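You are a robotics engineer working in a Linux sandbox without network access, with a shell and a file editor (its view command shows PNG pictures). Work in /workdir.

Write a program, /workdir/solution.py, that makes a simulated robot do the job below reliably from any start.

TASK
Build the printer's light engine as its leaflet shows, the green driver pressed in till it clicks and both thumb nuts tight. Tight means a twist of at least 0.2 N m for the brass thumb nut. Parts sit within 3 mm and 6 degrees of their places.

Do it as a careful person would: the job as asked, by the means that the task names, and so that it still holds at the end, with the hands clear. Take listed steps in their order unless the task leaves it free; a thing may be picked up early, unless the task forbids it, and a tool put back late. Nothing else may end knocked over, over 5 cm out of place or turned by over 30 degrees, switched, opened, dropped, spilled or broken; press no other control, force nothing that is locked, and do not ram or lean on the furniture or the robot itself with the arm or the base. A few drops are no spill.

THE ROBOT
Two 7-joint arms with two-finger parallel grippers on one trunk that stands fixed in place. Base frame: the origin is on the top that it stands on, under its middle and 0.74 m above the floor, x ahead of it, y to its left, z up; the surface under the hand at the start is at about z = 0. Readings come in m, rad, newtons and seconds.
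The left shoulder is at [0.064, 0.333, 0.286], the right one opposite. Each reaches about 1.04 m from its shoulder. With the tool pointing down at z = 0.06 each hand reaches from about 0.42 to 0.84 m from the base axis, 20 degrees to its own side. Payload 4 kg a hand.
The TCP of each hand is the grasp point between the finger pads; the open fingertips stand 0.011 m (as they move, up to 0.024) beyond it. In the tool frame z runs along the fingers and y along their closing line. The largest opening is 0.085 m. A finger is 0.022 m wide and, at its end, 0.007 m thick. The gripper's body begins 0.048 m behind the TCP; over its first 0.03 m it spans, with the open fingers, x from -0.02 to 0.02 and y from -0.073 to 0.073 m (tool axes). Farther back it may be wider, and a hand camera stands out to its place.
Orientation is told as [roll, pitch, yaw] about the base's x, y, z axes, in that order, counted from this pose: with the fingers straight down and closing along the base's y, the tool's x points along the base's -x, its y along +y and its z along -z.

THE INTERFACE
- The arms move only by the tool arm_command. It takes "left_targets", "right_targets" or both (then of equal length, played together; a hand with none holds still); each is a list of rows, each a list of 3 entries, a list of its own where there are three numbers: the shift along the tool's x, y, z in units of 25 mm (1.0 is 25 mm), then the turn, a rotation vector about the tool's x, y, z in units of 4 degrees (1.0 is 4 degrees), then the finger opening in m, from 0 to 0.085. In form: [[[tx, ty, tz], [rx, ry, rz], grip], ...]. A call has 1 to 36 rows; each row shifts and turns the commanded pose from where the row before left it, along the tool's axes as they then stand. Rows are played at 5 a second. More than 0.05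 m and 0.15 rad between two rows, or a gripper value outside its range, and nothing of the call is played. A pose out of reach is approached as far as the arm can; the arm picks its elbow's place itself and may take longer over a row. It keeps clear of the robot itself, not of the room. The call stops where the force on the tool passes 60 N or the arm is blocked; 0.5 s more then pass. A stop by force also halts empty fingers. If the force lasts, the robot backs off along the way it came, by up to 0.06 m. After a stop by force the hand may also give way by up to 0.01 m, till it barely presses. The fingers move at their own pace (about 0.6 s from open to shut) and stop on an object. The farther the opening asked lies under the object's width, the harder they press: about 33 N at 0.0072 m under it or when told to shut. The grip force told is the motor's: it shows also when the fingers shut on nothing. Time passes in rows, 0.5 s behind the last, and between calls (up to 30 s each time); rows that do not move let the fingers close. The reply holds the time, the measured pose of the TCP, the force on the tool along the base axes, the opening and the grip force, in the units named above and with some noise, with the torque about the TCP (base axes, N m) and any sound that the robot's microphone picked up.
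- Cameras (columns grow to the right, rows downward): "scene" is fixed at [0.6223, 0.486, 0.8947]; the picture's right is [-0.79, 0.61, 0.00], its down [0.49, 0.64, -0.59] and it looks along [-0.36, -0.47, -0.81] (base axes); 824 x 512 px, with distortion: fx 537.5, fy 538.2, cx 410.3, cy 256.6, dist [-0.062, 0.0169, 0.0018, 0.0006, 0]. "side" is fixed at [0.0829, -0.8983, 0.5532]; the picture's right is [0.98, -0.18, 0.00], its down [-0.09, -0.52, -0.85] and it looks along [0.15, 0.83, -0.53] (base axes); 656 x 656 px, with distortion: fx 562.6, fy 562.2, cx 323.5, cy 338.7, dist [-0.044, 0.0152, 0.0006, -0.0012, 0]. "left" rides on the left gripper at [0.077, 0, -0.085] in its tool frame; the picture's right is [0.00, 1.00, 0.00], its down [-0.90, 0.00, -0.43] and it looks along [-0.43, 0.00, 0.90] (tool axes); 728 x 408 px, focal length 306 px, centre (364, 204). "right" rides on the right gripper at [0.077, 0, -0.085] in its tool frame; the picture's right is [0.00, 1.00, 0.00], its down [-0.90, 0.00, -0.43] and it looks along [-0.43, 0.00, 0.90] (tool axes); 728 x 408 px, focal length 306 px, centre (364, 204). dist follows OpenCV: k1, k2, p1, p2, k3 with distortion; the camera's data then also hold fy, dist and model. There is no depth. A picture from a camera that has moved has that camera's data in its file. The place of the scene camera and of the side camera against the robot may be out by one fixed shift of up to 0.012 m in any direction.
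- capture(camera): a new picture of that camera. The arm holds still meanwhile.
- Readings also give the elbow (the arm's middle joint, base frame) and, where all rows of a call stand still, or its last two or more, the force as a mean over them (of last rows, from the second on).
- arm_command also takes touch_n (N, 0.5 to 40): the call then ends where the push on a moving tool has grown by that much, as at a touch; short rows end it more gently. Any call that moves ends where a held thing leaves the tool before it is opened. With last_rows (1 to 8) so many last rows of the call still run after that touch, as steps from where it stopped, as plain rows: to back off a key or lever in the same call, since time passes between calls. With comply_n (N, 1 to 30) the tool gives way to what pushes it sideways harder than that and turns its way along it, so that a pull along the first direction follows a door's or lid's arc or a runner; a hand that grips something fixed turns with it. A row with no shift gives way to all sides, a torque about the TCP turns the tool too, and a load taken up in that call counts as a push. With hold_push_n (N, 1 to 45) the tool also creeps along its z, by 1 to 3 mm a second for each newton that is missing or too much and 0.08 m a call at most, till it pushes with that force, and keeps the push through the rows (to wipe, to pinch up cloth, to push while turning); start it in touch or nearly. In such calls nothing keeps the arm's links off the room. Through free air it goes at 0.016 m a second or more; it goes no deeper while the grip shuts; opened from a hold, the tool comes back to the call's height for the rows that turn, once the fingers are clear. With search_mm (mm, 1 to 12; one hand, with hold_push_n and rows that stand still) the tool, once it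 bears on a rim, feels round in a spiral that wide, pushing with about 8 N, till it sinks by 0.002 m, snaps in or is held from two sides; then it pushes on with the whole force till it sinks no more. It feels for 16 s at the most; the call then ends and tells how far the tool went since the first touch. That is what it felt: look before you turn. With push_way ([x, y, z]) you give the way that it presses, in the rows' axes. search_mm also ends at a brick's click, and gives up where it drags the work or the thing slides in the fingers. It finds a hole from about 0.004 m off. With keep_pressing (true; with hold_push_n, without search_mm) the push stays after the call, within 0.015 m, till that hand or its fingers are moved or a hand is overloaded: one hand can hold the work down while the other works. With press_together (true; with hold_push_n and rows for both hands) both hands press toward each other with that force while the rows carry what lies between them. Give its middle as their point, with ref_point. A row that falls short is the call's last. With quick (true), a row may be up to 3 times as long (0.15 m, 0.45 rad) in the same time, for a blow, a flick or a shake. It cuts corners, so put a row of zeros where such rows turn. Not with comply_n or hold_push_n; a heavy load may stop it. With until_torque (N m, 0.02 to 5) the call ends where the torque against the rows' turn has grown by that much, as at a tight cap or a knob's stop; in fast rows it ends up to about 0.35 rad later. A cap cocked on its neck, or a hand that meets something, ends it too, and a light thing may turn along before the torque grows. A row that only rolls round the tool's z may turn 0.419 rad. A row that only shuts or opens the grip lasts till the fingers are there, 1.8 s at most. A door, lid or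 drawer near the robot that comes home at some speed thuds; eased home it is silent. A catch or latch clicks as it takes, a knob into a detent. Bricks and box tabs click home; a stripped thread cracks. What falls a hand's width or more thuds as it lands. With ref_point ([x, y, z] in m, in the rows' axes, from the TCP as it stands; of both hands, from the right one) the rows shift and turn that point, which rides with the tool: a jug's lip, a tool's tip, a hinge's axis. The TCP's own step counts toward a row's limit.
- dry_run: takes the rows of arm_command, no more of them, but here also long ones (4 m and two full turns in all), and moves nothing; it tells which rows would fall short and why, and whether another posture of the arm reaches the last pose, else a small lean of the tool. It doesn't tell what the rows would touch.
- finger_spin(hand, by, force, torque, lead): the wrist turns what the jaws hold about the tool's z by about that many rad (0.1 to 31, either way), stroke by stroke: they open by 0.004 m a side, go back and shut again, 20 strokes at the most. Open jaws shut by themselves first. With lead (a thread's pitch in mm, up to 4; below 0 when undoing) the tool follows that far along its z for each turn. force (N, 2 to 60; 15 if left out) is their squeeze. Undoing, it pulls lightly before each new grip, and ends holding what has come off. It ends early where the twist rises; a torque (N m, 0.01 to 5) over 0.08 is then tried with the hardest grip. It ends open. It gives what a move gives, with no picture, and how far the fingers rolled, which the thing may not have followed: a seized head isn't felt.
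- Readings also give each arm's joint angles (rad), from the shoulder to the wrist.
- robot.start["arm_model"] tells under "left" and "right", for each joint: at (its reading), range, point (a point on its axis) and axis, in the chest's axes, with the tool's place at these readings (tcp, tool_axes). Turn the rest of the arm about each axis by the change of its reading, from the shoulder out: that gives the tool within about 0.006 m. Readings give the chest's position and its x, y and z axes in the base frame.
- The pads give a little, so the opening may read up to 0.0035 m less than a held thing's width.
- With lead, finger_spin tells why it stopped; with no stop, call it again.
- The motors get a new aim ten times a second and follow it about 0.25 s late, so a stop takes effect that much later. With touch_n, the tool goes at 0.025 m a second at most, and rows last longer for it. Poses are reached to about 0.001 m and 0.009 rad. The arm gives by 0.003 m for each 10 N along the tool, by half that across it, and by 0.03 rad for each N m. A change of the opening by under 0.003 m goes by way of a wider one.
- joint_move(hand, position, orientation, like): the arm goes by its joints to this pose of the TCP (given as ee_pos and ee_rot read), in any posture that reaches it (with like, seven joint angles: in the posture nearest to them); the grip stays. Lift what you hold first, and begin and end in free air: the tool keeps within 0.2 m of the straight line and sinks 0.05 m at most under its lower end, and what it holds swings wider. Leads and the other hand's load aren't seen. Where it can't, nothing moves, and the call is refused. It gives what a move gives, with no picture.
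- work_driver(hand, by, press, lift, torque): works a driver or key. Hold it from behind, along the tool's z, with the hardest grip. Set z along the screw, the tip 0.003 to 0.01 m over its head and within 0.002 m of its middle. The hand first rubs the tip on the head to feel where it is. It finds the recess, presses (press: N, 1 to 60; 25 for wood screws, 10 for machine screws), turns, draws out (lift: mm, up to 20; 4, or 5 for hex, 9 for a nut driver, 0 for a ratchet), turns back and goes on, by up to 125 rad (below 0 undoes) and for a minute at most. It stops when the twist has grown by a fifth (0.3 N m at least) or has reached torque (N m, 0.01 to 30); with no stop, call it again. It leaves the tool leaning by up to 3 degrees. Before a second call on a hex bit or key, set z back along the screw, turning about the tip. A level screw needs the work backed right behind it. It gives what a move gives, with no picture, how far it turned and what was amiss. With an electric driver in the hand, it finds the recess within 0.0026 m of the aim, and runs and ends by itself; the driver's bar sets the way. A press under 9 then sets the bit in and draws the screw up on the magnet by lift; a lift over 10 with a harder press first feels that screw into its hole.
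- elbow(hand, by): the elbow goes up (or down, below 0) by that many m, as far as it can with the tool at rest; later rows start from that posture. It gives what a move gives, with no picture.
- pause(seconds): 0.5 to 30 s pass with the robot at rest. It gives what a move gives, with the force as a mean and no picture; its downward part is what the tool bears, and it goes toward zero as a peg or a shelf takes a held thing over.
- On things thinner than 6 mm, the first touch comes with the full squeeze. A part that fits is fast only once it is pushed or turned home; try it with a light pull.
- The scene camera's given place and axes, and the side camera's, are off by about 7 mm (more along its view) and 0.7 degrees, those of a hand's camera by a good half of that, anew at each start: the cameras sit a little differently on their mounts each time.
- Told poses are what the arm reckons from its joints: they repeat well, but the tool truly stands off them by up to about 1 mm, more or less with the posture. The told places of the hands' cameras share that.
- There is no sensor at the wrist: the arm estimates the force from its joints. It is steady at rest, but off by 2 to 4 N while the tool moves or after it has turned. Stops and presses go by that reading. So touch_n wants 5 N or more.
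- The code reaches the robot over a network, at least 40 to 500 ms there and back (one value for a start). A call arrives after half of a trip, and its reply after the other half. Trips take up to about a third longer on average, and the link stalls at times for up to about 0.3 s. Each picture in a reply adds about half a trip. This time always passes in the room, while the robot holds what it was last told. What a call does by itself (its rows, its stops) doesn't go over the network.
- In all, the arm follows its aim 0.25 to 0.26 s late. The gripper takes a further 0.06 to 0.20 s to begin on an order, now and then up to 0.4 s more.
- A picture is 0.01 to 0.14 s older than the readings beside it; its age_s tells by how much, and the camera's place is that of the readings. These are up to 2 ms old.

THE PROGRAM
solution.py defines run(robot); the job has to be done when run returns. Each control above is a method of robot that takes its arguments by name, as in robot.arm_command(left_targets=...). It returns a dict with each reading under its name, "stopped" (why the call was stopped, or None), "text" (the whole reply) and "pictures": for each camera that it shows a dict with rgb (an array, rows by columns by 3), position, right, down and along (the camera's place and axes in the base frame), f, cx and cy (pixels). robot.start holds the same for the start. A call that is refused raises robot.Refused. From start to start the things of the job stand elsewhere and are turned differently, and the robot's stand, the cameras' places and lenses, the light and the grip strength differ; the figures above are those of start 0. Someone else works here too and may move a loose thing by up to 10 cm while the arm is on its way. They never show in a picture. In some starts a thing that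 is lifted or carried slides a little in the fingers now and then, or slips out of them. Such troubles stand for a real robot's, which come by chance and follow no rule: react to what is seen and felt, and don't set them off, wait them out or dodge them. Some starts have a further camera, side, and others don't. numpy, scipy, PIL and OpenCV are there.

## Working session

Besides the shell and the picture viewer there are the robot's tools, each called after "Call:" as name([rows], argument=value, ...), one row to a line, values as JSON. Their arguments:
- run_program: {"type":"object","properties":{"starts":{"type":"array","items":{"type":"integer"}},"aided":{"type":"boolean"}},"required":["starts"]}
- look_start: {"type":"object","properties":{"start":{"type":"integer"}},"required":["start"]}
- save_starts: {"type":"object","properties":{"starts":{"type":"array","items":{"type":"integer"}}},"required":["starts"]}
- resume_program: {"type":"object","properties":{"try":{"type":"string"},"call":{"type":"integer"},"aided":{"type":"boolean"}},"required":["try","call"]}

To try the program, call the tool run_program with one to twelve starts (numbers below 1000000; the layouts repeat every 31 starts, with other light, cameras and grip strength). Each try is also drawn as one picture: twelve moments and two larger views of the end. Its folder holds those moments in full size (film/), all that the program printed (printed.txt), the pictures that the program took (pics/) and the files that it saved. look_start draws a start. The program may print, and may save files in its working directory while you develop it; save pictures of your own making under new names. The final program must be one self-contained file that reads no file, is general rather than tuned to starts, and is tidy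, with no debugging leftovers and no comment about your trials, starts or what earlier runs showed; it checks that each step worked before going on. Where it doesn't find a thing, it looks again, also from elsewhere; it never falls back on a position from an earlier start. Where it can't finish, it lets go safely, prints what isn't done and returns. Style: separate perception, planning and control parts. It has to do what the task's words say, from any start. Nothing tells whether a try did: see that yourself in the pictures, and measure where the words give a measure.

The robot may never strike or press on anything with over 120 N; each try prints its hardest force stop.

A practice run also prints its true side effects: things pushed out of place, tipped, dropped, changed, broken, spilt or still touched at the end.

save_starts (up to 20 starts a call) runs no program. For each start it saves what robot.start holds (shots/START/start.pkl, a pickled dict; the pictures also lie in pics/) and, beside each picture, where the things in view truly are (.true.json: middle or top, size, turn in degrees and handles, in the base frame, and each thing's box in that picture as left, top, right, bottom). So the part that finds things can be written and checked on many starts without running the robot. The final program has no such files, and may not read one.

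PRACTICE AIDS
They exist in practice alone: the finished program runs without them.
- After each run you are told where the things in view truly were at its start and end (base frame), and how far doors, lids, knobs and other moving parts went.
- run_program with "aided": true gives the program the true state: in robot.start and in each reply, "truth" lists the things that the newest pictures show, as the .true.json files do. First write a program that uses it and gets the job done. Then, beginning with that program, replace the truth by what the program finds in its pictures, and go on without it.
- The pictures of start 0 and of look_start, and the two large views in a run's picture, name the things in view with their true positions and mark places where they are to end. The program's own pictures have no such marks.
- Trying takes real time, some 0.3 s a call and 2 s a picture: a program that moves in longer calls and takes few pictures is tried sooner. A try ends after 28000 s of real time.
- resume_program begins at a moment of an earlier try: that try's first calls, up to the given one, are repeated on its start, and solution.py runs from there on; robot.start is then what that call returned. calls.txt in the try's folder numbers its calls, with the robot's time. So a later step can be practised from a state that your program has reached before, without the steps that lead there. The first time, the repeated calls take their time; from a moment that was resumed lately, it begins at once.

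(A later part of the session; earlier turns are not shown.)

```bash
cd /workdir && cat src/00_head.py src/15_things.py && cat dev/m1.py dev/lib.py
```

```text
"""Builds the printer's light engine as its leaflet shows.

The file has five parts: geometry, shapes, perception, planning and control.
Lengths are in m, angles in rad, and poses are 4 x 4 matrices in the base frame.
"""
import collections
import contextlib
import dataclasses
import functools
import itertools

import cv2
import numpy as np
from scipy import ndimage
from scipy.optimize import least_squares
from scipy.spatial import ConvexHull, distance_matrix
from scipy.spatial.transform import Rotation

MM = 0.001
DEG = np.pi / 180
HANDS = ("left", "right")


# =============================================================================
# GEOMETRY
# =============================================================================

def pose(x=0.0, y=0.0, z=0.0, yaw=0.0):
    c, s = np.cos(yaw), np.sin(yaw)
    return np.array([[c, -s, 0, x], [s, c, 0, y], [0, 0, 1, z], [0, 0, 0, 1.0]])


def twist(shift=(0, 0, 0), turn=(0, 0, 0)):
    """The pose made of a shift and a rotation vector."""
    frame = np.eye(4)
    frame[:3, :3] = cv2.Rodrigues(np.array(turn, float))[0]
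    frame[:3, 3] = shift
    return frame


def inverse(frame):
    back = np.eye(4)
    back[:3, :3] = frame[:3, :3].T
    back[:3, 3] = -frame[:3, :3].T @ frame[:3, 3]
    return back


def apply(frame, points):
    return np.asarray(points, float) @ frame[:3, :3].T + frame[:3, 3]


def raised(frame, height):
    return pose(z=height) @ frame


def turns_round(count):
    return [pose(yaw=2 * np.pi * i / count) for i in range(count)]


def heading(frame):
    return np.arctan2(frame[1, 0], frame[0, 0])


def flattened(frame):
    """The same pose, but upright on the table."""
    return pose(frame[0, 3], frame[1, 3], 0, heading(frame))


def tilt(frame):
    return np.arccos(np.clip(frame[2, 2], -1, 1))


def turn_of(frame):
    return Rotation.from_matrix(frame[:3, :3]).as_rotvec()


def distance(first, second):
    return np.linalg.norm(first[:3, 3] - second[:3, 3])


def angle_between(first, second):
    return np.linalg.norm(turn_of(inverse(first) @ second))


def wrap(angle, period=2 * np.pi):
    return (angle + period / 2) % period - period / 2


def unit(vectors):
    return vectors / np.maximum(np.linalg.norm(vectors, axis=-1, keepdims=True), 1e-12)


def lattice(*ranges):
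    return np.stack(np.meshgrid(*ranges), axis=-1).reshape(-1, len(ranges))


def prism_distance(beside, above):
    """The distance from an upright solid, given how far beside it and how far above it a point is."""
    return (np.hypot(np.maximum(beside, 0), np.maximum(above, 0))
            + np.minimum(np.maximum(beside, above), 0))


def beads(start, end, radius):
    """Balls, as rows of x, y, z and radius, that fill a rod."""
    count = int(np.ceil(np.linalg.norm(np.subtract(end, start)) / (0.7 * radius))) + 1
    return np.c_[np.linspace(start, end, count), np.full(count, radius)]


def moved_balls(frame, balls):
    return np.c_[apply(frame, balls[:, :3]), balls[:, 3]]


TOOL_DOWN = np.diag([-1.0, 1.0, -1.0, 1.0])


def told_tool(reading, hand):
    frame = twist(reading[hand + "_ee_pos"])
    frame[:3, :3] = Rotation.from_euler("xyz", reading[hand + "_ee_rot"]).as_matrix()
    return frame @ TOOL_DOWN


def fingertip(width):
    """How far the fingertips stand beyond the TCP at this opening."""
    return np.sqrt(0.0575 ** 2 - (width / 2 - 0.0057) ** 2) - 0.033


def finger_shape(width):
    shape, tip, half = Shape(), fingertip(width) / MM, width / 2 / MM
    for side in (-1, 1):
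        shape.solid(0, side * (half + 3.7), tip - 37.5, tip, 22, 7.4)
        shape.solid(0, side * (half + 11), tip - 45, tip - 3, 15, 9)
        shape.solid(0, side * (half + 9), tip - 70, tip - 36, 30, 18)
        shape.solid(0, side * (half + 28), tip - 70, tip - 42, 30, 30)
    return shape.solid(0, 0, -80, -36, 40, 146)


def pad_shape():
    """The edges of the fully opened pads."""
    shape = Shape(1)
    for side in (-1, 1):
        for x, y in ((-11, 42.8), (11, 42.8), (11, 49.4)):
            shape.line((x, side * y, -26), (x, side * y, 6.7))
        shape.line((-7, side * 42.7, 10.9), (7, side * 42.7, 10.9))
        shape.line((10, side * 43.9, 9), (10, side * 49, 9))
        shape.line((11, side * 44.2, -26.5), (11, side * 49.5, -26.5))
    return shape


def sink_shape():
    shape = Shape()
    shape.solid(0, 0, 0, 6, 220, 194).rectangle(0, 0, 6, 220.1, 194)
    shape.solid(0, 0, 0, 34, 215.1, 109.7).rectangle(0, 0, 34, 215.1, 109.7)
    for side in (-1, 1):
        shape.cylinder(side * 64, 28, 34, 53, 5).cylinder(side * 64, -28, 34, 53, 5)
        shape.cylinder(side * 94, 0, 34, 88, 6)
    shape.walls(0, -78, 6, 18, 52.8, 24.8, 1.5).rectangle(0, -78, 16.7, 46.6, 18.6)
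    shape.walls(0, 79.4, 6, 16.8, 67.9, 32.6, 1.5).rectangle(0, 79.4, 15.5, 62, 26.4)
    return shape.rectangle(-68, -78, 6.2, 50.2, 24.1)


def bar_shape():
    shape = Shape(2).box(0, 0, 0, 8.3, 142, 31.8).rectangle(0, 0, 8.5, 116.7, 28.2)
    for x in (-42, 0, 42):
        shape.rectangle(x, 0, 9.2, 10.2, 10.2)
    return shape.circle(-64, 0, 8.3, 6).circle(64, 0, 8.3, 6)


def holder_shape():
    shape = Shape(2).box(0, 0, 0, 10, 142, 36)
    for x in (-42, 0, 42):
        shape.circle(x, 0, 10, 28.65)
    return shape.circle(-64, 0, 10, 5.6).circle(64, 0, 10, 5.6)


def lens_shape():
    shape = Shape(1.5).cylinder(0, 0, 2.9, 23.8, 28)
    return shape.circle(0, 0, 2.9, 28).circle(0, 0, 23.8, 28.1).circle(0, 0, 23.8, 24.9)


def fan_shape():
    return Shape(2).box(0, 0, 0.6, 60, 59.5, 24.7)


def driver_shape():
    shape = Shape(2).box(0, 0, 2, 41.1, 46, 18)
    for side in (-9, 9):
        label = [(-20.1, side, 16.9), (20.1, side, 16.9), (20.1, side, 37.1), (-20.1, side, 37.1)]
        for start, end in zip(label, label[1:] + label[:1]):
            shape.line(start, end)
    return shape


def hood_shape():
    shape = Shape(3).walls(0, 0, 0, 44.6, 154.3, 104.1, 2.7).solid(0, 0, 4.8, 44.8, 150, 3)
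    shape.rectangle(0, 0, 44.6, 148.8, 98.6).rectangle(0, 0, 0.2, 148.8, 98.6)
    for side in (-1, 1):
        for z in (4.8, 44.8):
            shape.line((-72, side * 1.5, z), (72, side * 1.5, z))
        shape.solid(side * 92.5, 0, 38, 44.8, 31, 27.7).circle(side * 94, 0, 44.8, 7.4)
        for z in (38, 44.8):
            shape.line((side * 108, -13.85, z), (side * 108, 13.85, z))
            for y in (-13.85, 13.85):
                shape.line((side * 78, y, z), (side * 108, y, z))
    return shape


def nut_shape():
    shape = Shape(1.5).cylinder(0, 0, 4.5, 15.2, 26.5)
    return shape.circle(0, 0, 4.5, 26.5).circle(0, 0, 15.2, 26.5).circle(0, 0, 15.2, 5.9)


def fallen_lens_shape():
    shape = lens_shape().cylinder(0, 0, 23.8, 26, 21).cylinder(0, 0, 26, 28.2, 13)
    return shape.cylinder(0, 0, 0, 2.4, 24).circle(0, 0, 0, 24.2)


def fallen_nut_shape():
    return nut_shape().cylinder(0, 0, 0, 4.5, 13).circle(0, 0, 0, 13).circle(0, 0, 0, 5.9)


@dataclasses.dataclass(eq=False)
class Patch:
    """Some spots of a part, and the least and the most of their shade against the table's."""

    spots: np.ndarray
    colour: tuple
    facing: tuple = (0, 0, 1)


@dataclasses.dataclass(eq=False)
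class Kind:
    """What the leaflet and the parts themselves tell of one kind of part, standing or fallen over."""

    name: str
    shape: Shape
    top: float            # the height of the outline that it shows from above
    patches: list
    holds: tuple = ()     # ways to hold it: turn in degrees; width, fingertip height and offset in mm
    seats: tuple = ()     # its places on the heat sink
    hover: float = 0.0    # the height over its seat at which it is still free
    proud: float = 0.0    # and at which it rests till it is pressed or screwed home
    sides: int = 2        # how often it looks the same in a full turn
    trust: float = 1.0    # what a likeness counts for; less where any plain strip looks like it
    righted: "Kind" = None      # if it has fallen over: its kind after a quarter turn back up
    lying: np.ndarray = None    # and the pose of that in its own frame

    @property
    def round(self):
        return self.sides > 4

    @property
    def middle(self):
        return (self.shape.points[:, 2].min() + self.shape.points[:, 2].max()) / 2

    @property
    def part(self):
        return self.righted.part if self.righted else self


def patch(colour, xs, ys, zs, facing=(0, 0, 1)):
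    return Patch(lattice(xs, ys, zs) * MM, colour, facing)


def seats(xs, ys, z):
    return tuple(pose(x * MM, y * MM, z * MM) for y in ys for x in xs)


def tipped(kind, shape, middle, roll, height, top, patches, holds, sides=1, trust=1.0):
    """The kind tipped over toward x and rolled about x, till its middle is at this height."""
    lying = twist((0, 0, height * MM), (roll * DEG, 0, 0)) @ twist(turn=(0, 90 * DEG, 0)) @ pose(z=-middle * MM)
    holds = [(turn + half, *measures) for turn, *measures in holds for half in (0, 180)]
    return Kind(kind.name, TurnedShape(shape, lying), top * MM, patches, holds,
                sides=sides, trust=trust, righted=kind, lying=lying)


WHITE = (0.15, -0.04, -0.1), (0.9, 0.07, 0.04)
PALE = (-0.8, -0.04, -0.2), (0.9, 0.1, 0.04)
BLACK = (-1.8, -0.06, -0.09), (-0.25, 0.08, 0.08)
VIOLET = (-0.3, -0.02, 0.14), (0.45, 0.1, 0.35)
LILAC = (-0.7, -0.04, 0.08), (0.5, 0.1, 0.35)
GREEN = (-0.5, -0.9, -0.6), (0.4, -0.25, -0.15)
BRASS = (-1.3, 0.0, -1.3), (0.9, 0.35, -0.25)

PADS = pad_shape()
ROBOT_FEET = (Shape().cylinder(60, 330, 0, 200, 96).cylinder(60, -330, 0, 200, 96)
              .cylinder(0, 0, 0, 95, 96).solid(-24, 0, 90, 120, 192, 68))
SINK = Kind("heat sink", sink_shape(), 0.034, [patch(WHITE, (-102, -86, 86, 102), (-48, -26, 26, 48), [34])],
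            sides=1)
BAR = Kind("lamp bar", bar_shape(), 0.0085, [patch(WHITE, (-54, -21, 21, 54), (-8, 0, 8), [8])],
           [(0, 32, 2, x) for x in (0, 25, -25)], seats([0], (28, -28), 34), hover=0.023)
HOLDER = Kind("lens holder", holder_shape(), 0.01, [patch(BLACK, (-60, -21, 21, 60), (-11, 11), [10])],
              [(0, 36, 2, x) for x in (0, 25, -25)], seats([0], (28, -28), 43), hover=0.015)
LENS = Kind("lens", lens_shape(), 0.024, [patch(VIOLET, (-5, 0, 5), (-5, 0, 5), [26])],
            [(0, 28, 12, 0)], seats((0, -42, 42), (28, -28), 43.7), hover=0.014, sides=18)
FAN = Kind("fan", fan_shape(), 0.06, [patch(BLACK, (-20, 0, 20), [0], (25, 40, 55))],
           [(0, 25, 40, 0), (90, 59.5, 40, 0)], seats([0], [79.5], 6), hover=0.015)
DRIVER = Kind("driver", driver_shape(), 0.041, [patch(GREEN, (-16, -8, 0, 8, 16), (-3, 3), [39])],
              [(90, 46, 22, 0), (0, 18, 29, 0)], seats([0], [-78], 6), hover=0.016, proud=0.004)
HOOD = Kind("hood", hood_shape(), 0.045, [patch(BLACK, (-102, -83, 83, 102), (-8, 0, 8), [44])],
            [(0, 3, 30, -21), (0, 3, 30, 21)], seats([0], [0], 34), hover=0.020)
NUT = Kind("thumb nut", nut_shape(), 0.015, [patch(BRASS, (-7, -5, 5, 7), (-5, 5), [14])],
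           [(0, 26.5, 4, 0)], seats((94, -94), [0], 79), hover=0.012, proud=0.007, sides=18)
STEPS = (BAR, HOLDER, LENS, FAN, DRIVER, HOOD, NUT)

LYING_LENS = tipped(LENS, fallen_lens_shape(), middle=12, roll=90, height=14, top=14,
                    holds=[(0, 28, 2, 0), (90, 29, 3, 2.5)],
                    patches=[patch(WHITE, (-3, 1, 5), (-4, 0, 4), [27]),
                             patch(LILAC, [14], (-3, 0, 3), (16, 19), facing=(1, 0, 0.15)),
                             patch(PALE, [-12], (-3, 0, 3), (12, 16), facing=(-1, 0, -0.15))])
LYING_NUT = tipped(NUT, fallen_nut_shape(), middle=10, roll=90, height=13.3, top=13.3,
                   holds=[(0, 26.5, 2, 0), (90, 15, 3, -2.5)], patches=[patch(BRASS, (-2, 0, 2), (-5, 0, 5), [20])])
BAR_ON_END = tipped(BAR, BAR.shape, middle=4.6, roll=0, height=71, top=142, trust=0.9,
                    holds=[(0, 32, 102, 5.5)], patches=[patch(WHITE, [0], (-8, -4, 0, 4, 8), [142])])
HOLDER_ON_END = tipped(HOLDER, HOLDER.shape, middle=5, roll=0, height=71, top=142, trust=0.9,
                       holds=[(0, 36, 102, 5)], patches=[patch(BLACK, [0], (-8, -4, 0, 4, 8), [142])])
FALLEN = (
    tipped(FAN, FAN.shape, middle=30, roll=90, height=12.4, top=24.7, sides=4,
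           holds=[(0, 59.5, 2, 0), (90, 59.5, 2, 0)], patches=[patch(BLACK, (-27, -20, 20, 27), (-28, 28), [25])]),
    tipped(DRIVER, DRIVER.shape, middle=21, roll=90, height=9, top=18, holds=[(0, 46, 2, 0), (90, 42, 2, 0)],
           patches=[patch(GREEN, (-15, -9), (-16, -8, 0, 8, 16), [18]), patch(PALE, (0, 12), (-14, 0, 14), [18])]),
    tipped(DRIVER, DRIVER.shape, middle=21, roll=0, height=23, top=46,
           holds=[(0, 18, 14, 0)], patches=[patch(GREEN, (-14, -7, 0, 7, 14), (-3, 3), [45])]),
    LYING_LENS,
    tipped(LYING_LENS, LYING_LENS.shape, middle=14, roll=0, height=17, top=26, sides=18,
           holds=[(0, 28, 5, -2), (90, 28, 16, 0)], patches=[patch(WHITE, (-5, 0, 5), (-5, 0, 5), [29])]),
    LYING_NUT,
    tipped(LYING_NUT, LYING_NUT.shape, middle=13.3, roll=0, height=5.2, top=10.7, sides=18,
           holds=[(0, 26.5, 1.5, -3.5)], patches=[patch(BRASS, (-8, -6, 6, 8), (-6, 6), [10])]),
    BAR_ON_END,
    tipped(BAR_ON_END, BAR_ON_END.shape, middle=71, roll=90, height=15.9, top=31.8, trust=0.8,
           holds=[(0, 9, 2, 0)], patches=[patch(WHITE, (-50, -25, 0, 25, 50), [0], [31])]),
    tipped(BAR_ON_END, BAR_ON_END.shape, middle=71, roll=0, height=4.6, top=9.2, sides=2, trust=0.8,
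           holds=[(0, 32, 2, 0)], patches=[patch(WHITE, (-42, 0, 42), (-y, y), [9]) for y in (1, 4)]),
    HOLDER_ON_END,
    tipped(HOLDER_ON_END, HOLDER_ON_END.shape, middle=71, roll=90, height=18, top=36,
           holds=[(0, 10, 2, 0)], patches=[patch(BLACK, (-50, -25, 0, 25, 50), [0], [36])]),
)


def ways_up(part):
    return [kind for kind in STEPS + FALLEN if kind.part is part]
from lib import *
def tmap(sc,label='',k=2):
    T=sc.terrain;im=cv2.applyColorMap(np.uint8(T.height/.3*255),cv2.COLORMAP_VIRIDIS)
    g=np.c_[T.grid.reshape(-1,2),np.zeros(T.height.size)];im[(T.wall_distance(g)<0).reshape(T.CELLS)]=(0,0,140)
    for sh,P in sc.solids()+[(ROBOT_FEET,np.eye(4))]:im[(sh.distance(apply(inverse(P),g+(0,0,.005)))<.003).reshape(T.CELLS)]=255
    im=cv2.resize(im[20:170,40:220][::-1,::-1],None,fx=k,fy=k,interpolation=0);cv2.putText(im,label,(3,14),0,.5,(255,255,255),1);return im
if __name__=='__main__':
    ims=[]
    for a in sys.argv[1:]:
        R=Rec(a.replace('s','_start'));n=R.surveys[0][0];sc=R.scene(n,False);sc.things=[Thing(BYNAME[k],P,S) for k,P,S in R.surveys[0][2]['things']];sc.settle();ims.append(tmap(sc,a))
        print(a,len(sc.things),{k:np.round(p['position'],2) for k,p in R.start['pictures'].items()},R.start['right_elbow'])
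    pack(ims,'a',1480)
import glob,pickle,time,sys,os,json
for _f in sorted(glob.glob('/workdir/src/*.py')):exec(compile(open(_f).read(),_f,'exec'))
np.set_printoptions(precision=3,suppress=True,linewidth=200)
def start_of(s):return pickle.load(open(f'/workdir/shots/{s}/start.pkl','rb'))
def draw(sights,sc=2,crop=False,label=''):
    v=sights[0][0]
    im=cv2.resize((255*(v.rgb[...,::-1]/255.)**.65).astype(np.uint8),None,fx=sc,fy=sc,interpolation=cv2.INTER_CUBIC);al=[]
    for k,s in enumerate(sights):
        t=Trace(*s,2);uv=(t.pixels+.5)*sc-.5
        if k==0 or crop!='first':al.append(uv)
        for p,ok in zip(uv,t.strength*np.exp(-t.offset**2)>.4):cv2.circle(im,tuple(np.round(p*16).astype(int)),10,(0,200,0) if ok else (0,0,255),-1,cv2.LINE_AA,4)
    al=np.vstack(al)
    if crop and not len(al):return im[:20,:20]
    if crop:
        lo=np.maximum(al.min(0)-25,0).astype(int);hi=(al.max(0)+25).astype(int);im=im[lo[1]:hi[1],lo[0]:hi[0]].copy()
    cv2.putText(im,label,(3,14),0,.5,(0,255,255),1)
    return im
def pack(ims,name,W=1900):
    x=y=h=0;pos=[]
    for i in ims:
        if x+i.shape[1]>W and x:x=0;y+=h;h=0
        pos.append((x,y));x+=i.shape[1]+3;h=max(h,i.shape[0]+3)
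    S=np.zeros((y+h,max(p[0]+i.shape[1] for p,i in zip(pos,ims)),3),np.uint8)
    for (x,y),i in zip(pos,ims):S[y:y+i.shape[0],x:x+i.shape[1]]=i
    k=min(1,(1.7e6/S[...,0].size)**.5);cv2.imwrite(f'/workdir/v/{name}.png',cv2.resize(S,None,fx=k,fy=k,interpolation=cv2.INTER_AREA))
def six(T):return np.r_[T[:3,3]/MM,turn_of(T)/DEG].round(2)
def xshots(run,s=0):
    st=start_of(s);cams={h:Camera(st,h) for h in HANDS}
    return cams,{t:View(cams[h],p,r[h+'_grip_width']) for t,h,r,p in pickle.load(open(f'/workdir/runs/{run}/shots.pkl','rb'))}
EL=twist(np.array([1.34,1.53,1.23])*MM,np.array([6.3,-.8,-.63])*MM)
ER=twist(np.array([-2.84,1.97,-7.67])*MM,np.array([8.7,-1.01,.25])*MM)
def dimfit(mk,d0,groups,ds=1.5,reaches=(3,2,2,1.5,1.5),first=(5,4,3,2)):
    """groups: list of (views, P, hiders, sigma4); shape dims shared"""
    keys=list(d0);nv=sum(len(g[0]) for g in groups)
    sig=np.array(sum([list(g[3]) for g in groups],[])+[2e-4]*3*nv+[ds]*len(keys));x=np.zeros(len(sig))
    def build(x):
        sh=mk({k:d0[k]+x[len(x)-len(keys)+i] for i,k in enumerate(keys)});out=[];o=4*len(groups)
        for j,(vs,P,h,_) in enumerate(groups):
            for v in vs:out.append((v,sh,twist(x[o:o+3])@P@pose(*x[4*j:4*j+4]),h));o+=3
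        return out
    for n,reach in enumerate(tuple(first)+tuple(reaches)):
        B=build(x);T=[Trace(*b,reach) for b in B];idx=[]
        for b,t in zip(B,T):
            P,_=b[1].edges(inverse(inverse(b[0].pose)@b[2])[:3,3])
            from scipy.spatial import cKDTree
            idx.append((cKDTree(P).query(t.points)[1],len(P)))
        J=[]
        for k in range(len(x)):
            e=x.copy();e[k]+=sig[k]*1e-6;col=[]
            for b,t,(i,m) in zip(build(e),T,idx):
                M=inverse(b[0].pose)@b[2];P,_=b[1].edges(inverse(M)[:3,3])
                col.append(((b[0].pixels(apply(M,P[i]))-t.pixels)*t.across).sum(1)*1e6 if len(P)==m else np.zeros(len(i)))
            J.append(np.concatenate(col)*(n>=len(first) or k<len(x)-len(keys)))
        J=np.array(J).T;d=np.concatenate([t.offset for t in T]);w0=np.concatenate([4*t.length*t.strength for t in T]);dx=x*0
        for it in range(5):
            r=d-J@dx;w=w0/(1+(r/(0.25*reach))**2)**2;H=J.T@(J*w[:,None])+np.eye(len(x));dx=np.linalg.solve(H,J.T@(w*d)-x/sig)
        x=x+dx*sig
    sd=np.sqrt(np.diag(np.linalg.inv(H)))*sig
    print('agree %.2f'%agreement(build(x)),(x[:4*len(groups)]*1000).round(1),'; '.join('%s %.2f(%.2f)'%(k,d0[k]+x[len(x)-len(keys)+i],sd[len(x)-len(keys)+i]) for i,k in enumerate(keys)))
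    return build(x)

KIND={'heat sink':'sink','lamp bar':'bar','lens holder':'holder','domed lens':'lens','cooling fan':'fan','light hood':'hood','driver module':'driver','brass thumb nut':'nut'}
SURV=[0,1,2,3,5,8,9,11,14,15,16,17]
def survey_of(s,first=False,run='016'):
    st,out=pickle.load(open(f'/workdir/runs/{run}_start{s}/survey.pkl','rb'))
    cams={h:Camera(st,h) for h in HANDS};V=[]
    for i,h,w,p in [(-1,h,st[h+'_grip_width'],st['pictures'][h]) for h in HANDS]+out:
        if i<5 or not first:V.append(View(cams[h],p,w));V[-1].tag=h[0]+str(i)
    return st,cams,V
def truth_of(s):
    from layouts import things
    return [(KIND[t['name']],pose(*t['centre'][:2],0,t['yaw']*DEG)) for t in things(s) if t['name'] in KIND]
def bgr(v,sc=1,label=''):
    im=cv2.resize((255*(v.rgb[...,::-1]/255.)**.8).astype(np.uint8),None,fx=sc,fy=sc,interpolation=cv2.INTER_AREA if sc<1 else cv2.INTER_CUBIC);cv2.putText(im,label,(3,14),0,.5,(0,255,255),1);return im
K=dict(sink=SINK,bar=BAR,holder=HOLDER,lens=LENS,fan=FAN,driver=DRIVER,hood=HOOD,nut=NUT);SHAPES={k:v.shape for k,v in K.items()}
BYNAME={k.name:k for k in K.values()};BYNAME.update({k.name+str(i):k for i,k in enumerate(FALLEN)})
class Rec:
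    """a logged run: views by call number, with the scene as it was"""
    def __init__(s,run):
        s.dir='/workdir/runs/'+run;s.looks={};s.surveys=[];f=open(s.dir+'/rec.pkl','rb')
        while True:
            try:r=pickle.load(f)
            except EOFError:break
            if r[0]=='start':s.start=r[1]
            elif r[0]=='look':s.looks[r[1]]=r[2:]
            else:s.surveys.append(r[1:])
        s.files=dict(zip(s.looks,sorted((f for f in glob.glob(s.dir+'/pics/*.png') if '/000_' not in f),key=lambda f:int(os.path.basename(f).split('_')[0]))))
    def view(s,n,final=False):
        h,w,p,st,tr=s.looks[n];c=Camera(s.start,h);c.error=(s.surveys[0][2] if final or n<=s.surveys[0][0] else st)['cams'][h][0]
        p=dict(p,rgb=cv2.imread(s.files[n])[...,::-1].copy());v=View(c,p,w);v.n=n;v.truth=tr;v.held=st['held'] and (BYNAME[st['held'][0]],st['held'][1]);return v
    def scene(s,n,settle=True):
        sc=Scene(s.start);sc.things=[Thing(BYNAME[k],P,S) for k,P,S in s.looks[n][3]['things']]
        sc.terrain.height=([x for x in s.surveys if x[0]<=n] or s.surveys[:1])[-1][1].copy()
        if settle:sc.settle()
        return sc
```

```bash
cd /workdir && cat src/26_scene.py src/32_room.py && sed -n 1,75p src/20_fit.py
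```

```text
@dataclasses.dataclass(eq=False)
class Thing:
    kind: Kind
    place: np.ndarray
    seat: np.ndarray = None    # its pose on the heat sink, once it sits there
    fell: bool = False         # whether it may lie another way up than it seems to
    leans: bool = False        # whether it lies on or against other things

    def move_to(self, found):
        """Takes over a pose that a picture shows, but stays the same way round."""
        self.leans = self.leans and distance(found, self.place) < 0.012
        turn = 0 if self.kind.round else wrap(heading(found) - heading(self.place), 2 * np.pi / self.kind.sides)
        self.place = found if self.leans else pose(*found[:2, 3], 0, heading(self.place) + turn)


class Scene:
    """The things of the job, where they were last seen, and the terrain round them."""

    def __init__(self, start):
        free = [(x, y, 0) for x in (-0.2, 0.1) for y in (-0.395, 0.395)]
        free += [picture["position"] for picture in start["pictures"].values()]
        free += [start[hand + point] for hand in HANDS for point in ("_ee_pos", "_elbow")]
        self.terrain = Terrain(free)
        self.things = []
        self.vacant = []        # things that weren't where they had seemed to be
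        self.last_poses = {}    # by kind: the last known pose of one that has gone missing
        self.slips = {}         # and, if it slipped, how far the hand had come by then

    @property
    def sink(self):
        return self.of(SINK)[0]

    @property
    def seated(self):
        return [thing for thing in self.things if thing.seat is not None]

    def of(self, kind):
        return [thing for thing in self.things if thing.kind.part is kind]

    def loose(self, kind):
        return [thing for thing in self.of(kind) if thing.seat is None]

    def in_seat(self, kind, seat):
        return next((thing for thing in self.seated
                     if thing.kind is kind and distance(thing.seat, seat) < 0.01), None)

    def lacking(self, kind):
        return max(len(kind.seats), 1) - len(self.of(kind))

    def solids(self, *left_out):
        return [(thing.kind.shape, thing.place) for thing in self.things if thing not in left_out]

    def gap(self, points):
        """How near the points come to the known things."""
        return min(shape.distance(apply(inverse(place), points)).min() for shape, place in self.solids())

    def could_bear(self, thing):
        """Whether a new thing would touch known ones, without being one of them, or inside them or the table."""
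        points = apply(thing.place, thing.kind.shape.points)
        return (points[:, 2].min() > -5 * MM and -7 * MM < self.gap(points) < 0.015
                and self.gap(apply(thing.place, [(0, 0, thing.kind.middle)])) > MM
                and all(distance(thing.place, other.place) > 0.018 for other in self.of(thing.kind.part)))

    def times_disproved(self, thing):
        return sum(gone.kind is thing.kind and distance(gone.place, thing.place) < 0.01 for gone in self.vacant)

    def settle(self):
        self.terrain.settle(self.solids() + [(ROBOT_FEET, np.eye(4))])

    def lose(self, thing):
        self.things.remove(thing)
        self.vacant.append(thing)
        if not (thing.fell or thing.leans):
            self.last_poses[thing.kind] = thing.place
        self.settle()

    def landing_spots(self, kind):
        """Where a missing part may have come down, the likeliest first."""
        if kind not in self.last_poses:
            return []
        start, end = self.last_poses[kind][:2, 3], self.slips.get(kind, self.last_poses[kind])[:2, 3]
        spots = [sink.place[:2, 3] for sink in self.of(SINK)]
        for spot in np.linspace(end, start, 8):
            if all(np.linalg.norm(spot - other) > 0.12 for other in spots):
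                spots.append(spot)
        return sorted(spots, key=lambda spot: np.linalg.norm(spot - end))

    def take_in(self, thing):
        """Adds a thing that has been found.

        Where its looks don't tell which end is its top, it has tipped away from where it stood.
        """
        before = self.last_poses.get(thing.kind.righted)
        if before is not None and not thing.kind.round:
            shift = (inverse(before) @ thing.place)[1, 3]
            thing.place = max((thing.place @ turn for turn in turns_round(thing.kind.sides)),
                              key=lambda place: shift * (inverse(before) @ place)[1, 0])
        self.things.append(thing)
        if thing.kind is SINK:
            self.move_sink(thing.place)

    def move_sink(self, place):
        self.sink.place = place
        for thing in self.things:
            if thing.seat is not None:
                thing.place = place @ thing.seat


class Survey:
    """Gathers the things that the scene lacks from pictures taken high over the table."""

    def __init__(self, scene, after_mishap=False):
        self.scene, self.after_mishap = scene, after_mishap
        self.kinds = sorted(filter(scene.lacking, (SINK,) + STEPS), key=lambda kind: -kind.shape.radius)
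        self.sought = self.kinds + [kind for kind in FALLEN if after_mishap and kind.part in self.kinds]
        self.views, self.sightings = [], []

    def add(self, view):
        terrain = self.scene.terrain
        terrain.add(view)
        self.scene.settle()
        cells = np.c_[terrain.grid.reshape(-1, 2), np.zeros(terrain.height.size)]
        cells = cells[view.overlooks(cells) & view.shows(view.table, cells), :2]
        if len(cells) > 80:
            self.views.append(view)
            for kind in self.sought:
                self.sightings += sightings_in(view, kind, cells.min(axis=0), cells.max(axis=0), self.scene.solids())

    def add_till_sure(self, views):
        for view in views:
            self.add(view)
            if self.is_sure():
                return True
        return False

    def calibrate(self, open_views):
        """Finds how the cameras sit, given a view of each with its fingers fully open."""
        self._aim([view.camera for view in open_views])
        for view in open_views:
            find_pads(view)
        self._aim([view.camera for view in open_views])

    def _aim(self, cameras):
        aim_cameras(cameras, [group for _, group in self.groups(0.02)])
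        for sighting in self.sightings:
            sighting.place = sighting.place_if((0, 0, 0))

    def groups(self, within=0.006):
        """The things found, each with its sightings."""
        found, solids = [], self.scene.solids(*self.scene.seated)
        for kind in self.kinds:
            alike = [one for one in self.sightings if one.kind.part is kind]
            groups = [sorted((other for other in alike
                              if other.kind is one.kind and distance(other.place, one.place) < within),
                             key=lambda other: -other.sureness) for one in alike]
            wanted = len(found) + self.scene.lacking(kind)
            for group in sorted(groups, key=self.weight, reverse=True):
                thing = Thing(group[0].kind, group[0].place, fell=self.after_mishap)
                if (len(found) < wanted and self.weight(group) > 0.06
                        and not overlaps(thing.kind, thing.place, solids)
                        and self.scene.terrain.surrounds(thing.kind.shape, thing.place)):
                    found.append((thing, group))
                    solids.append((thing.kind.shape, thing.place))
        return found

    def is_sure(self):
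        """Whether all that is lacking has been seen well."""
        sure = [group for _, group in self.groups() if self.weight(group) > 0.15]
        return len(sure) == sum(map(self.scene.lacking, self.kinds))

    def conclude(self):
        for thing, _ in self.groups():
            self.scene.take_in(thing)
        self.scene.settle()

    def weight(self, group):
        """The evidence of these sightings, less that of the pictures that lack one."""
        middle = raised(group[0].place, group[0].kind.top)[:3, 3]
        missed = {view for view in self.views if view.overlooks(middle)} - {one.view for one in group}
        evidence = sum(one.sureness ** 4 for one in group) - 0.035 * len(missed)
        before = self.scene.last_poses.get(group[0].kind.part)
        far = before is not None and distance(before, group[0].place) > 0.5
        return evidence / (1 + far + 2 * self.scene.times_disproved(group[0]))


LIFT = 0.115         # how high a part is lifted before it is carried
NEAR = 0.04          # how far over a part the hand has a last look
PICK_SLACK = 0.011   # how much wider than a part the fingers come down
LEAVE_SLACK = 0.006  # and how much wider they leave it


@functools.lru_cache(maxsize=None)
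def hand_balls(opening):
    """Balls, in the tool frame, that fill the two fingers' ends, and the rest of the hand."""
    tip, half = fingertip(opening), opening / 2
    fingers = []
    body = [beads((0, 0, -0.1), (0, 0, -0.27), 0.047), [(-0.04, 0, -0.11, 0.028), (0, 0, -0.31, 0.07)],
            beads((0.08, -0.012, -0.1), (0.08, 0.012, -0.1), 0.026),
            beads((0.055, -0.025, -0.16), (0.055, 0.025, -0.16), 0.03)]
    for side in (-1, 1):
        pad, back = side * (half + 0.0037), side * (half + 0.009)
        fingers += [beads((-0.0075, pad, tip - up), (0.0075, pad, tip - up), 0.0037)[::2]
                    for up in (0.0035, 0.012, 0.024)]
        fingers.append(beads((0, back, tip - 0.01), (0, back, tip - 0.04), 0.007))
        body.append(beads((0, side * (half + 0.016), tip - 0.054), (0, side * 0.05, -0.085), 0.018))
    return np.vstack(fingers), np.vstack(body)


class Room:
    """All that one arm has to keep clear of."""

    POLE = beads((0, 0, 0.11), (-0.26, 0, 1.1), 0.026)

    def __init__(self, chain, terrain, solids, other_arm):
        self.chain, self.terrain, self.solids = chain, terrain, solids
        self.robot = np.vstack([self.POLE, other_arm])

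    def gap_to_things(self, balls):
        gap = 0.05
        for shape, place in self.solids:
            local = apply(inverse(place), balls[:, :3])
            if (np.linalg.norm(local, axis=1) - balls[:, 3]).min() < shape.radius + gap:
                gap = min(gap, (shape.distance(local) - balls[:, 3]).min())
        return gap

    def gaps(self, joints, opening, load=None):
        """How near the arm, less its fingers' ends, is to the robot, known things, walls and unknown things."""
        inner, forearm = self.chain.limbs(joints)
        body = hand_balls(opening)[1]
        hand = moved_balls(self.chain.tool(joints), body if load is None else np.vstack([body, load]))
        balls = np.vstack([hand, forearm])
        centres, radii = balls[:, :3], balls[:, 3]
        return (min(ball_gap(hand, inner), ball_gap(balls, self.robot), *(ROBOT_FEET.distance(centres) - radii)),
                min(self.gap_to_things(hand), *(centres[:, 2] - radii)),
                (self.terrain.wall_distance(centres) - radii).min() + 0.01,
                (self.terrain.distance(centres) - radii).min())

    def above(self, tool):
        """The pose from which the hand comes down to this one: straight over it, if it reaches there."""
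        inward = unit((self.chain.shoulder - tool[:3, 3]) * (1, 1, 0))
        for back in (0, 0.02, 0.04, 0.06):
            above = twist(back * inward) @ raised(tool, LIFT)
            if self.chain.posture(twist(-0.005 * inward) @ above) is not None:
                return above
        return raised(tool, LIFT)

    def strain(self, tool, opening, from_above=True):
        """How tight it is for the hand at this pose: 0 in the open, inf if it can't be there."""
        if self.chain.posture(tool) is None:
            return np.inf
        way = [tool, raised(tool, NEAR), self.above(tool)] if from_above else [tool]
        postures = [self.chain.posture(step) for step in way]
        if any(joints is None for joints in postures):
            return np.inf
        ends = moved_balls(tool, hand_balls(opening)[0])
        fingers = self.gap_to_things(np.vstack([ends + (0, 0, up, 0) for up in (0, 0.01, 0.02)]))
        gaps = np.min([self.gaps(joints, opening) for joints in postures], axis=0)
        known, unknown = gaps[:3].min(), gaps[3]
        if min(fingers, *(ends[:, 2] - ends[:, 3])) < -0.5 * MM or known < 3 * MM or unknown < -0.06:
            return np.inf
        spare = np.abs(np.array(postures)[:, :, None] - self.chain.limits).min()
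        lacks = (4 - fingers / MM) / 2, (0.03 - known) / 0.007, (0.02 - unknown) / 0.012, (0.15 - spare) / 0.12
        return (np.maximum(lacks, 0) ** 2).sum()

    def route(self, start, goal, opening, load=None):
        """The postures to go by, or None where no way is clear."""
        fingers = hand_balls(opening)[0]
        load = fingers if load is None else np.vstack([fingers, load])
        ends = [self.gaps(joints, opening, load) for joints in (start, goal)]
        wanted = np.minimum(np.min(ends, axis=0) - 0.004, (0.03, 0.03, 0.03, 0.02))
        ways = [[start] + first + last[::-1] + [goal]
                for first in self._ways_out(start) for last in self._ways_out(goal)]
        allowed = np.r_[0.7 * np.maximum([*wanted[:2], abs(wanted[2])], 0.005), 0.03]
        best, least_lack = None, 1
        for way in sorted(ways, key=lambda way: np.abs(np.diff(way, axis=0)).sum() + len(way)):
            lack = 0
            for joints in np.vstack([joint_steps(*leg, 0.07) for leg in zip(way, way[1:])]):
                lack = max(lack, *((wanted - self.gaps(joints, opening, load)) / allowed))
                if lack >= least_lack:
                    break
            if lack < 0.1:
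                return way[1:]
            if lack < least_lack:
                best, least_lack = way[1:], lack
        return best

    def _ways_out(self, joints):
        """Ways from a posture up into free air."""
        tool = self.chain.tool(joints)
        inward = unit((self.chain.shoulder - tool[:3, 3]) * (1, 1, 0))
        upright = np.r_[joints[0], 0.1 * np.sign(joints[1]), joints[2], 1.3, 0, 1.6, joints[6]]
        ways = [[], [upright]]
        for back, height in itertools.product((0, 0.1, -0.1), (0.2, 0.34)):
            above = self.chain.posture(twist(back * inward) @ raised(tool, max(height - tool[2, 3], 0.03)))
            if above is not None:
                ways += [[above], [above, upright]] if height > 0.3 else [[above]]
        return ways


def ball_gap(these, those):
    return (distance_matrix(these[:, :3], those[:, :3]) - these[:, 3:] - those[:, 3]).min()


def joint_steps(start, end, step):
    """Postures evenly spread after the start up to the end. The last joint counts for less."""
    span = np.abs((end - start) * (1, 1, 1, 1, 0.6, 0.6, 0.2)).max()
    return np.linspace(start, end, int(span / step) + 2)[1:]


LOOKOUTS = [(-50, 0.42, 0), (-20, 0.42, 30), (30, 0.38, 30), (35, 0.28, 0), (85, 0.28, 15)]
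FURTHER_LOOKOUTS = [(120, 0.3, 20), (85, 0.45, 20), (55, 0.5, 25), (10, 0.55, 30), (-22, 0.64, 30),
                    (-50, 0.6, 25), (-10, 0.3, 0)]


def lookouts(chain, table):
    """Postures from which the camera overlooks the table.

    Each entry gives the bearing away from the other arm, the distance and the outward lean.
    """
    for bearing, distance, lean in table:
        foot = pose(*chain.shoulder[:2], 0, bearing * DEG * np.sign(chain.shoulder[1]))
        joints = chain.posture(foot @ pose(distance, 0, 0.36, np.pi) @ leaning(lean * DEG))
        if joints is not None:
            yield joints


def close_lookouts(room, spot):
    """Postures from which the camera looks at a spot closely: from either side and from above."""
    rows = [[pose(*spot) @ turn @ pose(0.035, side, 0.18) @ TOOL_DOWN for side in (0.09, -0.09, 0)]
            for turn in turns_round(8)]
    return max(([room.chain.posture(tool) for tool in row if room.strain(tool, 0.085, from_above=False) < 8]
                for row in rows), key=len)


def leaning(angle):
    """The tool pointing down, then leant so that its fingers point toward the camera's side."""
    return twist(turn=(0, angle, 0)) @ TOOL_DOWN


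def parking(joints):
    """The posture in which an arm is out of the other's way."""
    return np.r_[0.25, 0, 0, 0.45, 0, 1.5, np.clip(joints[6], -1.5, 1.5)]


def arm_balls(chain, joints):
    return np.vstack(chain.limbs(joints) + (moved_balls(chain.tool(joints), np.vstack(hand_balls(0.085))),))


# =============================================================================
# PERCEPTION
# =============================================================================

MOUNT = twist((0.077, 0, -0.085), (0, -25.47 * DEG, 0)) @ pose(yaw=90 * DEG)


class Camera:
    """A hand camera. Its error is how it truly sits against the nominal mount."""

    def __init__(self, start, hand):
        self.hand = hand
        self.error = np.eye(4)
        self.offset = start["pictures"][hand]["position"] - (told_tool(start, hand) @ MOUNT)[:3, 3]


class View:
    """One picture of a hand camera."""

    def __init__(self, camera, picture, width):
        self.camera = camera
        self.rgb = picture["rgb"]
        self.image = cv2.GaussianBlur(self.rgb.astype(np.float32), (0, 0), 0.6)
        self.size = np.array(self.rgb.shape[1::-1])
        self.focal = picture["f"]
        self.centre = np.array([picture["cx"], picture["cy"]]) - 0.5
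        axes = np.transpose([picture["right"], picture["down"], picture["along"]])
        self.told = twist(picture["position"] - camera.offset, turn_of(axes))
        self.tool = self.told @ inverse(MOUNT)
        self.fingers = finger_shape(width)

    @property
    def pose(self):
        return self.told @ self.camera.error

    def beside_fingers(self):
        mask = np.ones(self.rgb.shape[:2], np.uint8)
        for box in self.fingers.boxes:
            corners = apply(inverse(self.pose) @ self.tool, list(itertools.product(*box.T)))
            cv2.fillConvexPoly(mask, cv2.convexHull(np.int32(self.pixels(corners))), 0)
        return cv2.erode(mask, np.ones((9, 9))) > 0

    def edges(self):
        return edge_field(self.image, 0.8)

    def table(self):
        return bare_table(self.image, self.beside_fingers)

    def table_shade(self):
        shown = self.table if self.table.any() else self.beside_fingers
        return np.median(shade(self.image[shown][::7]), axis=0)

    def pixels(self, points):
        """Where points, given in the camera's axes, lie in the picture."""
        return points[..., :2] / np.maximum(points[..., 2:], MM) * self.focal + self.centre

    def shows(self, mask, points):
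        """Which points, given in the base frame, lie on the marked pixels."""
        pixels = np.round(self.pixels(apply(inverse(self.pose), points))).astype(int)
        inside = np.clip(pixels, 0, self.size - 1)
        return mask[inside[..., 1], inside[..., 0]] & (inside == pixels).all(axis=-1)

    def overlooks(self, points):
        """Which points it shows steeply from above."""
        steep = np.linalg.norm(points - self.pose[:3, 3], axis=-1) < 1.55 * self.pose[2, 3]
        return steep & self.shows(self.beside_fingers, points)

    def in_the_way(self, solids, shape, place):
        """Those of the solids that may hide some of a shape at this place."""
```

```bash
cd /workdir && cat src/34_plan.py src/30_chain.py
```

```text
TO_SEAT, ASIDE, UPRIGHT = "into its seat", "to a handier spot", "back on its feet"


@dataclasses.dataclass(eq=False)
class Grip:
    frame: np.ndarray    # the tool's pose in the part's frame
    width: float
    lean: float
    cost: float


@dataclasses.dataclass
class Stance:
    """How a hand stands to a thing, or to the place that the thing goes to."""

    cost: float
    turn: np.ndarray = None    # from that pose to the pose that the thing has in the grip
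    opening: float = None


@dataclasses.dataclass
class Transfer:
    """One hand takes a thing to a goal."""

    cost: float
    hand: str = None
    thing: Thing = None
    grip: Grip = None
    taking: Stance = None
    goal: np.ndarray = None
    purpose: str = None


def cheaper(*options):
    return min(options, key=lambda option: option.cost)


@functools.lru_cache(maxsize=None)
def grips(kind):
    """The grips on this kind of part, the plainest first."""
    found = []
    leans = [0, 12, -12, 24, -24, 34, -34, 44] + ([-40, -46, 50, 56, 62] if kind.righted else [])
    for rank, (turn, width, tip, offset) in enumerate(kind.holds):
        for lean in np.array(leans) * DEG:
            ends = pose(offset * MM, 0, tip * MM + 0.011 * abs(np.sin(lean)), turn * DEG)
            cost = 1.5 * (rank > 0) + (lean / 0.2) ** 2 * (1.4 if lean < 0 else 1)
            found.append(Grip(ends @ leaning(lean) @ pose(z=-fingertip(width * MM)), width * MM, lean,
                              cost / 4 if kind.righted else cost))
    return sorted(found, key=lambda grip: grip.cost)


def serves(grip, kind, purpose):
    """Whether a grip can serve this purpose at all."""
    if purpose == UPRIGHT:
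        return (inverse(kind.lying) @ grip.frame)[2, 2] < -0.45
    return not (kind is NUT and purpose == TO_SEAT and grip.lean)


def alike_turns(kind):
    return turns_round(1 if kind.righted and not kind.round else kind.sides)


def free_stroke(room, tool):
    """How far the hand can screw a nut on from this pose in one stroke, and how tight that is."""
    stroke, strain = 0, 0
    for angle in np.arange(0.4, 2.9, 0.4):
        here = room.strain(tool @ pose(yaw=angle), 0.04, from_above=False)
        if here > (8 if stroke > 0.6 else 30):
            break
        stroke, strain = angle - 0.2, max(strain, here)
    return stroke, strain / 2 + (2.6 / stroke if stroke > 0.5 else np.inf)


def wrist_cost(room, tool):
    joints = room.chain.posture(tool)
    return 0.5 if joints is None else 0.05 * joints[6] ** 2


def taking_stance(room, kind, grip, place):
    """The best way to take a thing. If need be the fingers come down askew and turn it as they shut."""
    best = Stance(np.inf)
    between = pose(apply(grip.frame, (0, 0, fingertip(grip.width)))[0])
    for skew in np.array([0, 20, -20, 38, -38] if kind.shape.radius > 1.8 * grip.width else [0]) * DEG:
        opening = round((grip.width + 0.022 * abs(np.sin(skew))) / np.cos(skew) + PICK_SLACK, 4)
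        for alike in alike_turns(kind):
            turn = alike @ between @ pose(yaw=skew) @ inverse(between)
            tool = place @ turn @ grip.frame
            cost = 25 * abs(skew) + (tool[2, 1] / 0.15) ** 2 + 8 * tilt(place) * (1 + tool[2, 2])
            if skew and room.gap_to_things(moved_balls(place @ turn, outline_balls(kind))) < 2 * MM:
                cost += 25
            if cost < best.cost:
                cost += room.strain(tool, opening)
                best = cheaper(best, Stance(cost + wrist_cost(room, tool), turn, opening))
    return best


def putting_stance(room, kind, grip, place, purpose):
    best, opening = Stance(np.inf), grip.width + LEAVE_SLACK
    screwing = kind is NUT and purpose == TO_SEAT
    turns = [turn @ inverse(kind.lying) for turn in turns_round(18)] if purpose == UPRIGHT else alike_turns(kind)
    for turn in turns:
        tool = place @ turn @ grip.frame
        cost = room.strain(tool, opening)
        if screwing and cost < best.cost:
            cost += free_stroke(room, tool)[1]
        if purpose == UPRIGHT and cost < best.cost:
            outline = moved_balls(place @ turn, outline_balls(kind))
            cost += 30 * (min(room.gap_to_things(outline), *room.terrain.distance(outline)) < 0.015)
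        best = cheaper(best, Stance(cost + wrist_cost(room, tool @ pose(yaw=1.3 * screwing)), turn, opening))
    return best


def outline_balls(kind):
    return np.pad(kind.shape.points[::9], ((0, 0), (0, 1)))


class Planner:
    """Chooses the hand, the grip and the turns for the next step, given each hand's room."""

    DETOUR = 6

    def __init__(self, scene, rooms, busy_hand, failed):
        self.scene, self.rooms, self.busy_hand, self.failed = scene, rooms, busy_hand, failed
        self.known = {}

    def _once(self, method, hand, thing, grip, place, *more):
        key = method, hand, thing, grip, place.tobytes(), more
            self.known[key] = method(self.rooms(hand, thing), thing.kind, grip, place, *more)

    def _transfer(self, thing, source, goals, purpose, limit):
        """The best transfer, or one of infinite cost where none costs less than the limit."""
        best = Transfer(np.inf)
        for grip, hand in itertools.product(grips(thing.kind), HANDS):
            cost = grip.cost * (1 if purpose == TO_SEAT else 0.5) + 0.5 * (hand != self.busy_hand)
            cost += 3 * sum((one.thing, one.hand, one.grip) == (thing, hand, grip) for one in self.failed) ** 2
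            if cost >= limit or not serves(grip, thing.kind, purpose):
                continue
            taking = self._once(taking_stance, hand, thing, grip, source)
            for rank, goal in enumerate(goals):
                total = cost + taking.cost + 0.3 * rank
                if total < limit:
                    total += self._once(putting_stance, hand, thing, grip, goal, purpose).cost
                if total < limit:
                    best, limit = Transfer(total, hand, thing, grip, taking, goal, purpose), total
        return best

    def _first_leg(self, things, goals, purpose):
        """The next transfer that brings one of the things to a goal, if need be by way of the table."""
        best = Transfer(np.inf)
        for thing in things:
            best = cheaper(best, self._transfer(thing, thing.place, goals, purpose, best.cost))
        limit = best.cost - self.DETOUR
        for thing in things if limit > 1 else ():
            for spot in itertools.islice(self._free_spots(thing), 16 if thing.kind.round else 48):
                second = self._transfer(thing, spot, goals, purpose, limit)
                first = self._transfer(thing, thing.place, [spot], ASIDE, max(0, min(limit, 1e3) - second.cost))
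                if first.cost + second.cost < limit:
                    best = dataclasses.replace(first, cost=first.cost + second.cost + self.DETOUR)
                    limit = first.cost + second.cost - 0.5
        return best

    def toward(self, things, seat):
        """The next transfer on the way of one of the things to the seat.

        Those that lie on other things go first, then those that stand.
        """
        things = [thing for thing in things if thing.leans] or things
        best = self._first_leg([thing for thing in things if not thing.kind.righted], [seat], TO_SEAT)
        for thing in things:
            if best.hand is None and thing.kind.righted:
                step = 5 if thing.kind.round else 40
                spots = list(itertools.islice(self._free_spots(thing), 0, 12 * step, step))
                best = self._first_leg([thing], spots, UPRIGHT)
        return best

    def resting_spot(self, transfer):
        """Where the hand best sets its thing down again, if the transfer can't be finished."""
        def cost(spot):
            away = distance(spot, thing.place)
            return putting_stance(room, thing.kind, transfer.grip, spot, ASIDE).cost + 5 * away + 30 * (away < 0.1)

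        thing, room = transfer.thing, self.rooms(transfer.hand)
        return min([flattened(thing.place), *itertools.islice(self._free_spots(thing), 0, 75, 3)], key=cost)

    def tightening(self, nut):
        """The hand and the stance for screwing on a nut that sits on its stud."""
        stances = {hand: putting_stance(self.rooms(hand, nut), NUT, grips(NUT)[0], nut.place, TO_SEAT)
                   for hand in HANDS}
        hand = min(HANDS, key=lambda hand: stances[hand].cost + (hand != self.busy_hand))
        return hand, stances[hand]

    def _free_spots(self, thing):
        """Poses on bare table with room round them, the handiest first."""
        terrain, others = self.scene.terrain, self.scene.solids(thing)
        middle = (np.mean([one.place[:2, 3] for one in [thing] + self.scene.of(SINK)], axis=0) + (0.4, 0)) / 2
        cells = terrain.grid[::4, ::4][terrain.height[::4, ::4] == 0]
        cells = cells[ROBOT_FEET.distance(np.pad(cells, ((0, 0), (0, 1)))) > 0.06 + thing.kind.shape.radius]
        for one in self.failed:
            cells = cells[np.linalg.norm(cells - one.goal[:2, 3], axis=1) > 0.05]
        outline = thing.kind.shape.points[::5] * (1, 1, 0)
        for x, y in cells[np.argsort(np.linalg.norm(cells - middle, axis=1))]:
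            for yaw in (0,) if thing.kind.round else np.arange(8 if thing.kind.righted else 4) * np.pi / 4:
                ground = apply(pose(x, y, 0, yaw), outline)
                if (terrain.distance(ground).min() > 0.04
                        and all(shape.distance(apply(inverse(place), ground)).min() > 0.025
                                for shape, place in others if distance(place, pose(x, y)) < 0.3)
                        and not overlaps(thing.kind, pose(x, y, 0, yaw), others)):
                    yield pose(x, y, 0, yaw)


# =============================================================================
# PLANNING
# =============================================================================

class Chain:
    """One arm's kinematics. Postures have the elbow up and the third joint at zero."""

    SPARE = np.transpose([(0.1, 0.05, 0, 0.18, 0.1, 0.05, 0.15),
                          (-0.1, -0.05, 0, -0.04, -0.1, -0.05, -0.15)])

    def __init__(self, start, hand):
        model = start["arm_model"][hand]
        chest = twist(start["chest position"])
        chest[:3, :3] = np.transpose(start["chest axes"])
        self.limits = model["range"] + self.SPARE
        self.points = apply(chest, model["point"])
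        self.axes = unit(np.array(model["axis"]) @ chest[:3, :3].T)
        tool = twist(model["tcp"])
        tool[:3, :3] = Rotation.from_matrix(np.transpose(model["tool_axes"])).as_matrix()
        upright = self.links(-np.array(model["at"]))
        self.points = np.array([apply(link, point) for link, point in zip(upright, self.points)])
        self.axes = np.array([link[:3, :3] @ axis for link, axis in zip(upright, self.axes)])
        self.rest = upright[-1] @ chest @ tool
        self.shoulder = np.r_[self.points[0, :2], self.points[1, 2]]
        self.elbow = self.points[3]
        self.wrist = np.r_[self.points[4, :2], self.points[5, 2]]

    def links(self, joints):
        """How each link has moved from where it is with all joints at zero."""
        frames = [np.eye(4)]
        for point, axis, angle in zip(self.points, self.axes, joints):
            step = twist(turn=axis * angle)
            step[:3, 3] = point - step[:3, :3] @ point
            frames.append(frames[-1] @ step)
        return frames[1:]

    def tool(self, joints):
        return self.links(joints)[-1] @ self.rest

    def posture(self, tool):
        """The joint angles that reach the pose with room to spare, or None."""
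        x, y, z = apply(tool @ inverse(self.rest), self.wrist) - self.shoulder
        sideways = self.wrist[1] - self.shoulder[1]
        upper, fore = self.elbow[2] - self.shoulder[2], self.wrist[2] - self.elbow[2]
        out = np.sqrt(max(x * x + y * y - sideways ** 2, 0))
        cosine = (out ** 2 + z ** 2 - upper ** 2 - fore ** 2) / (2 * upper * fore)
        if abs(cosine) > 1 or out < 0.05:
            return None
        bend = np.arccos(cosine)
        lean = np.arctan2(out, z) - np.arctan2(fore * np.sin(bend), upper + fore * cosine)
        swing = np.arctan2(y, x) - np.arctan2(sideways, out)
        rest = inverse(pose(yaw=swing) @ twist(turn=(0, lean + bend, 0))) @ tool @ inverse(self.rest)
        angles = [swing, lean, 0, bend, np.arctan2(rest[1, 2], rest[0, 2]),
                  np.arccos(np.clip(rest[2, 2], -1, 1)), np.arctan2(rest[2, 1], -rest[2, 0])]
        joints = wrap(angles * np.sign(self.axes.sum(axis=1)))
        inside = (joints > self.limits[:, 0]) & (joints < self.limits[:, 1])
        return joints if inside.all() else None

    def limbs(self, joints):
        """Balls that fill the arm from its foot to the elbow, and from there to the wrist."""
        links = self.links(joints)
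        elbow, wrist = apply(links[2], self.elbow), apply(links[4], self.wrist)
        foot = self.shoulder * (1, 1, 0)
        inner = [beads(foot, self.shoulder, 0.052), beads(foot + (0, 0, 0.22), self.shoulder, 0.07),
                 beads(self.shoulder, elbow, 0.06)]
        return np.vstack(inner), np.vstack([np.r_[elbow, 0.07], beads(elbow, wrist, 0.052)])
```

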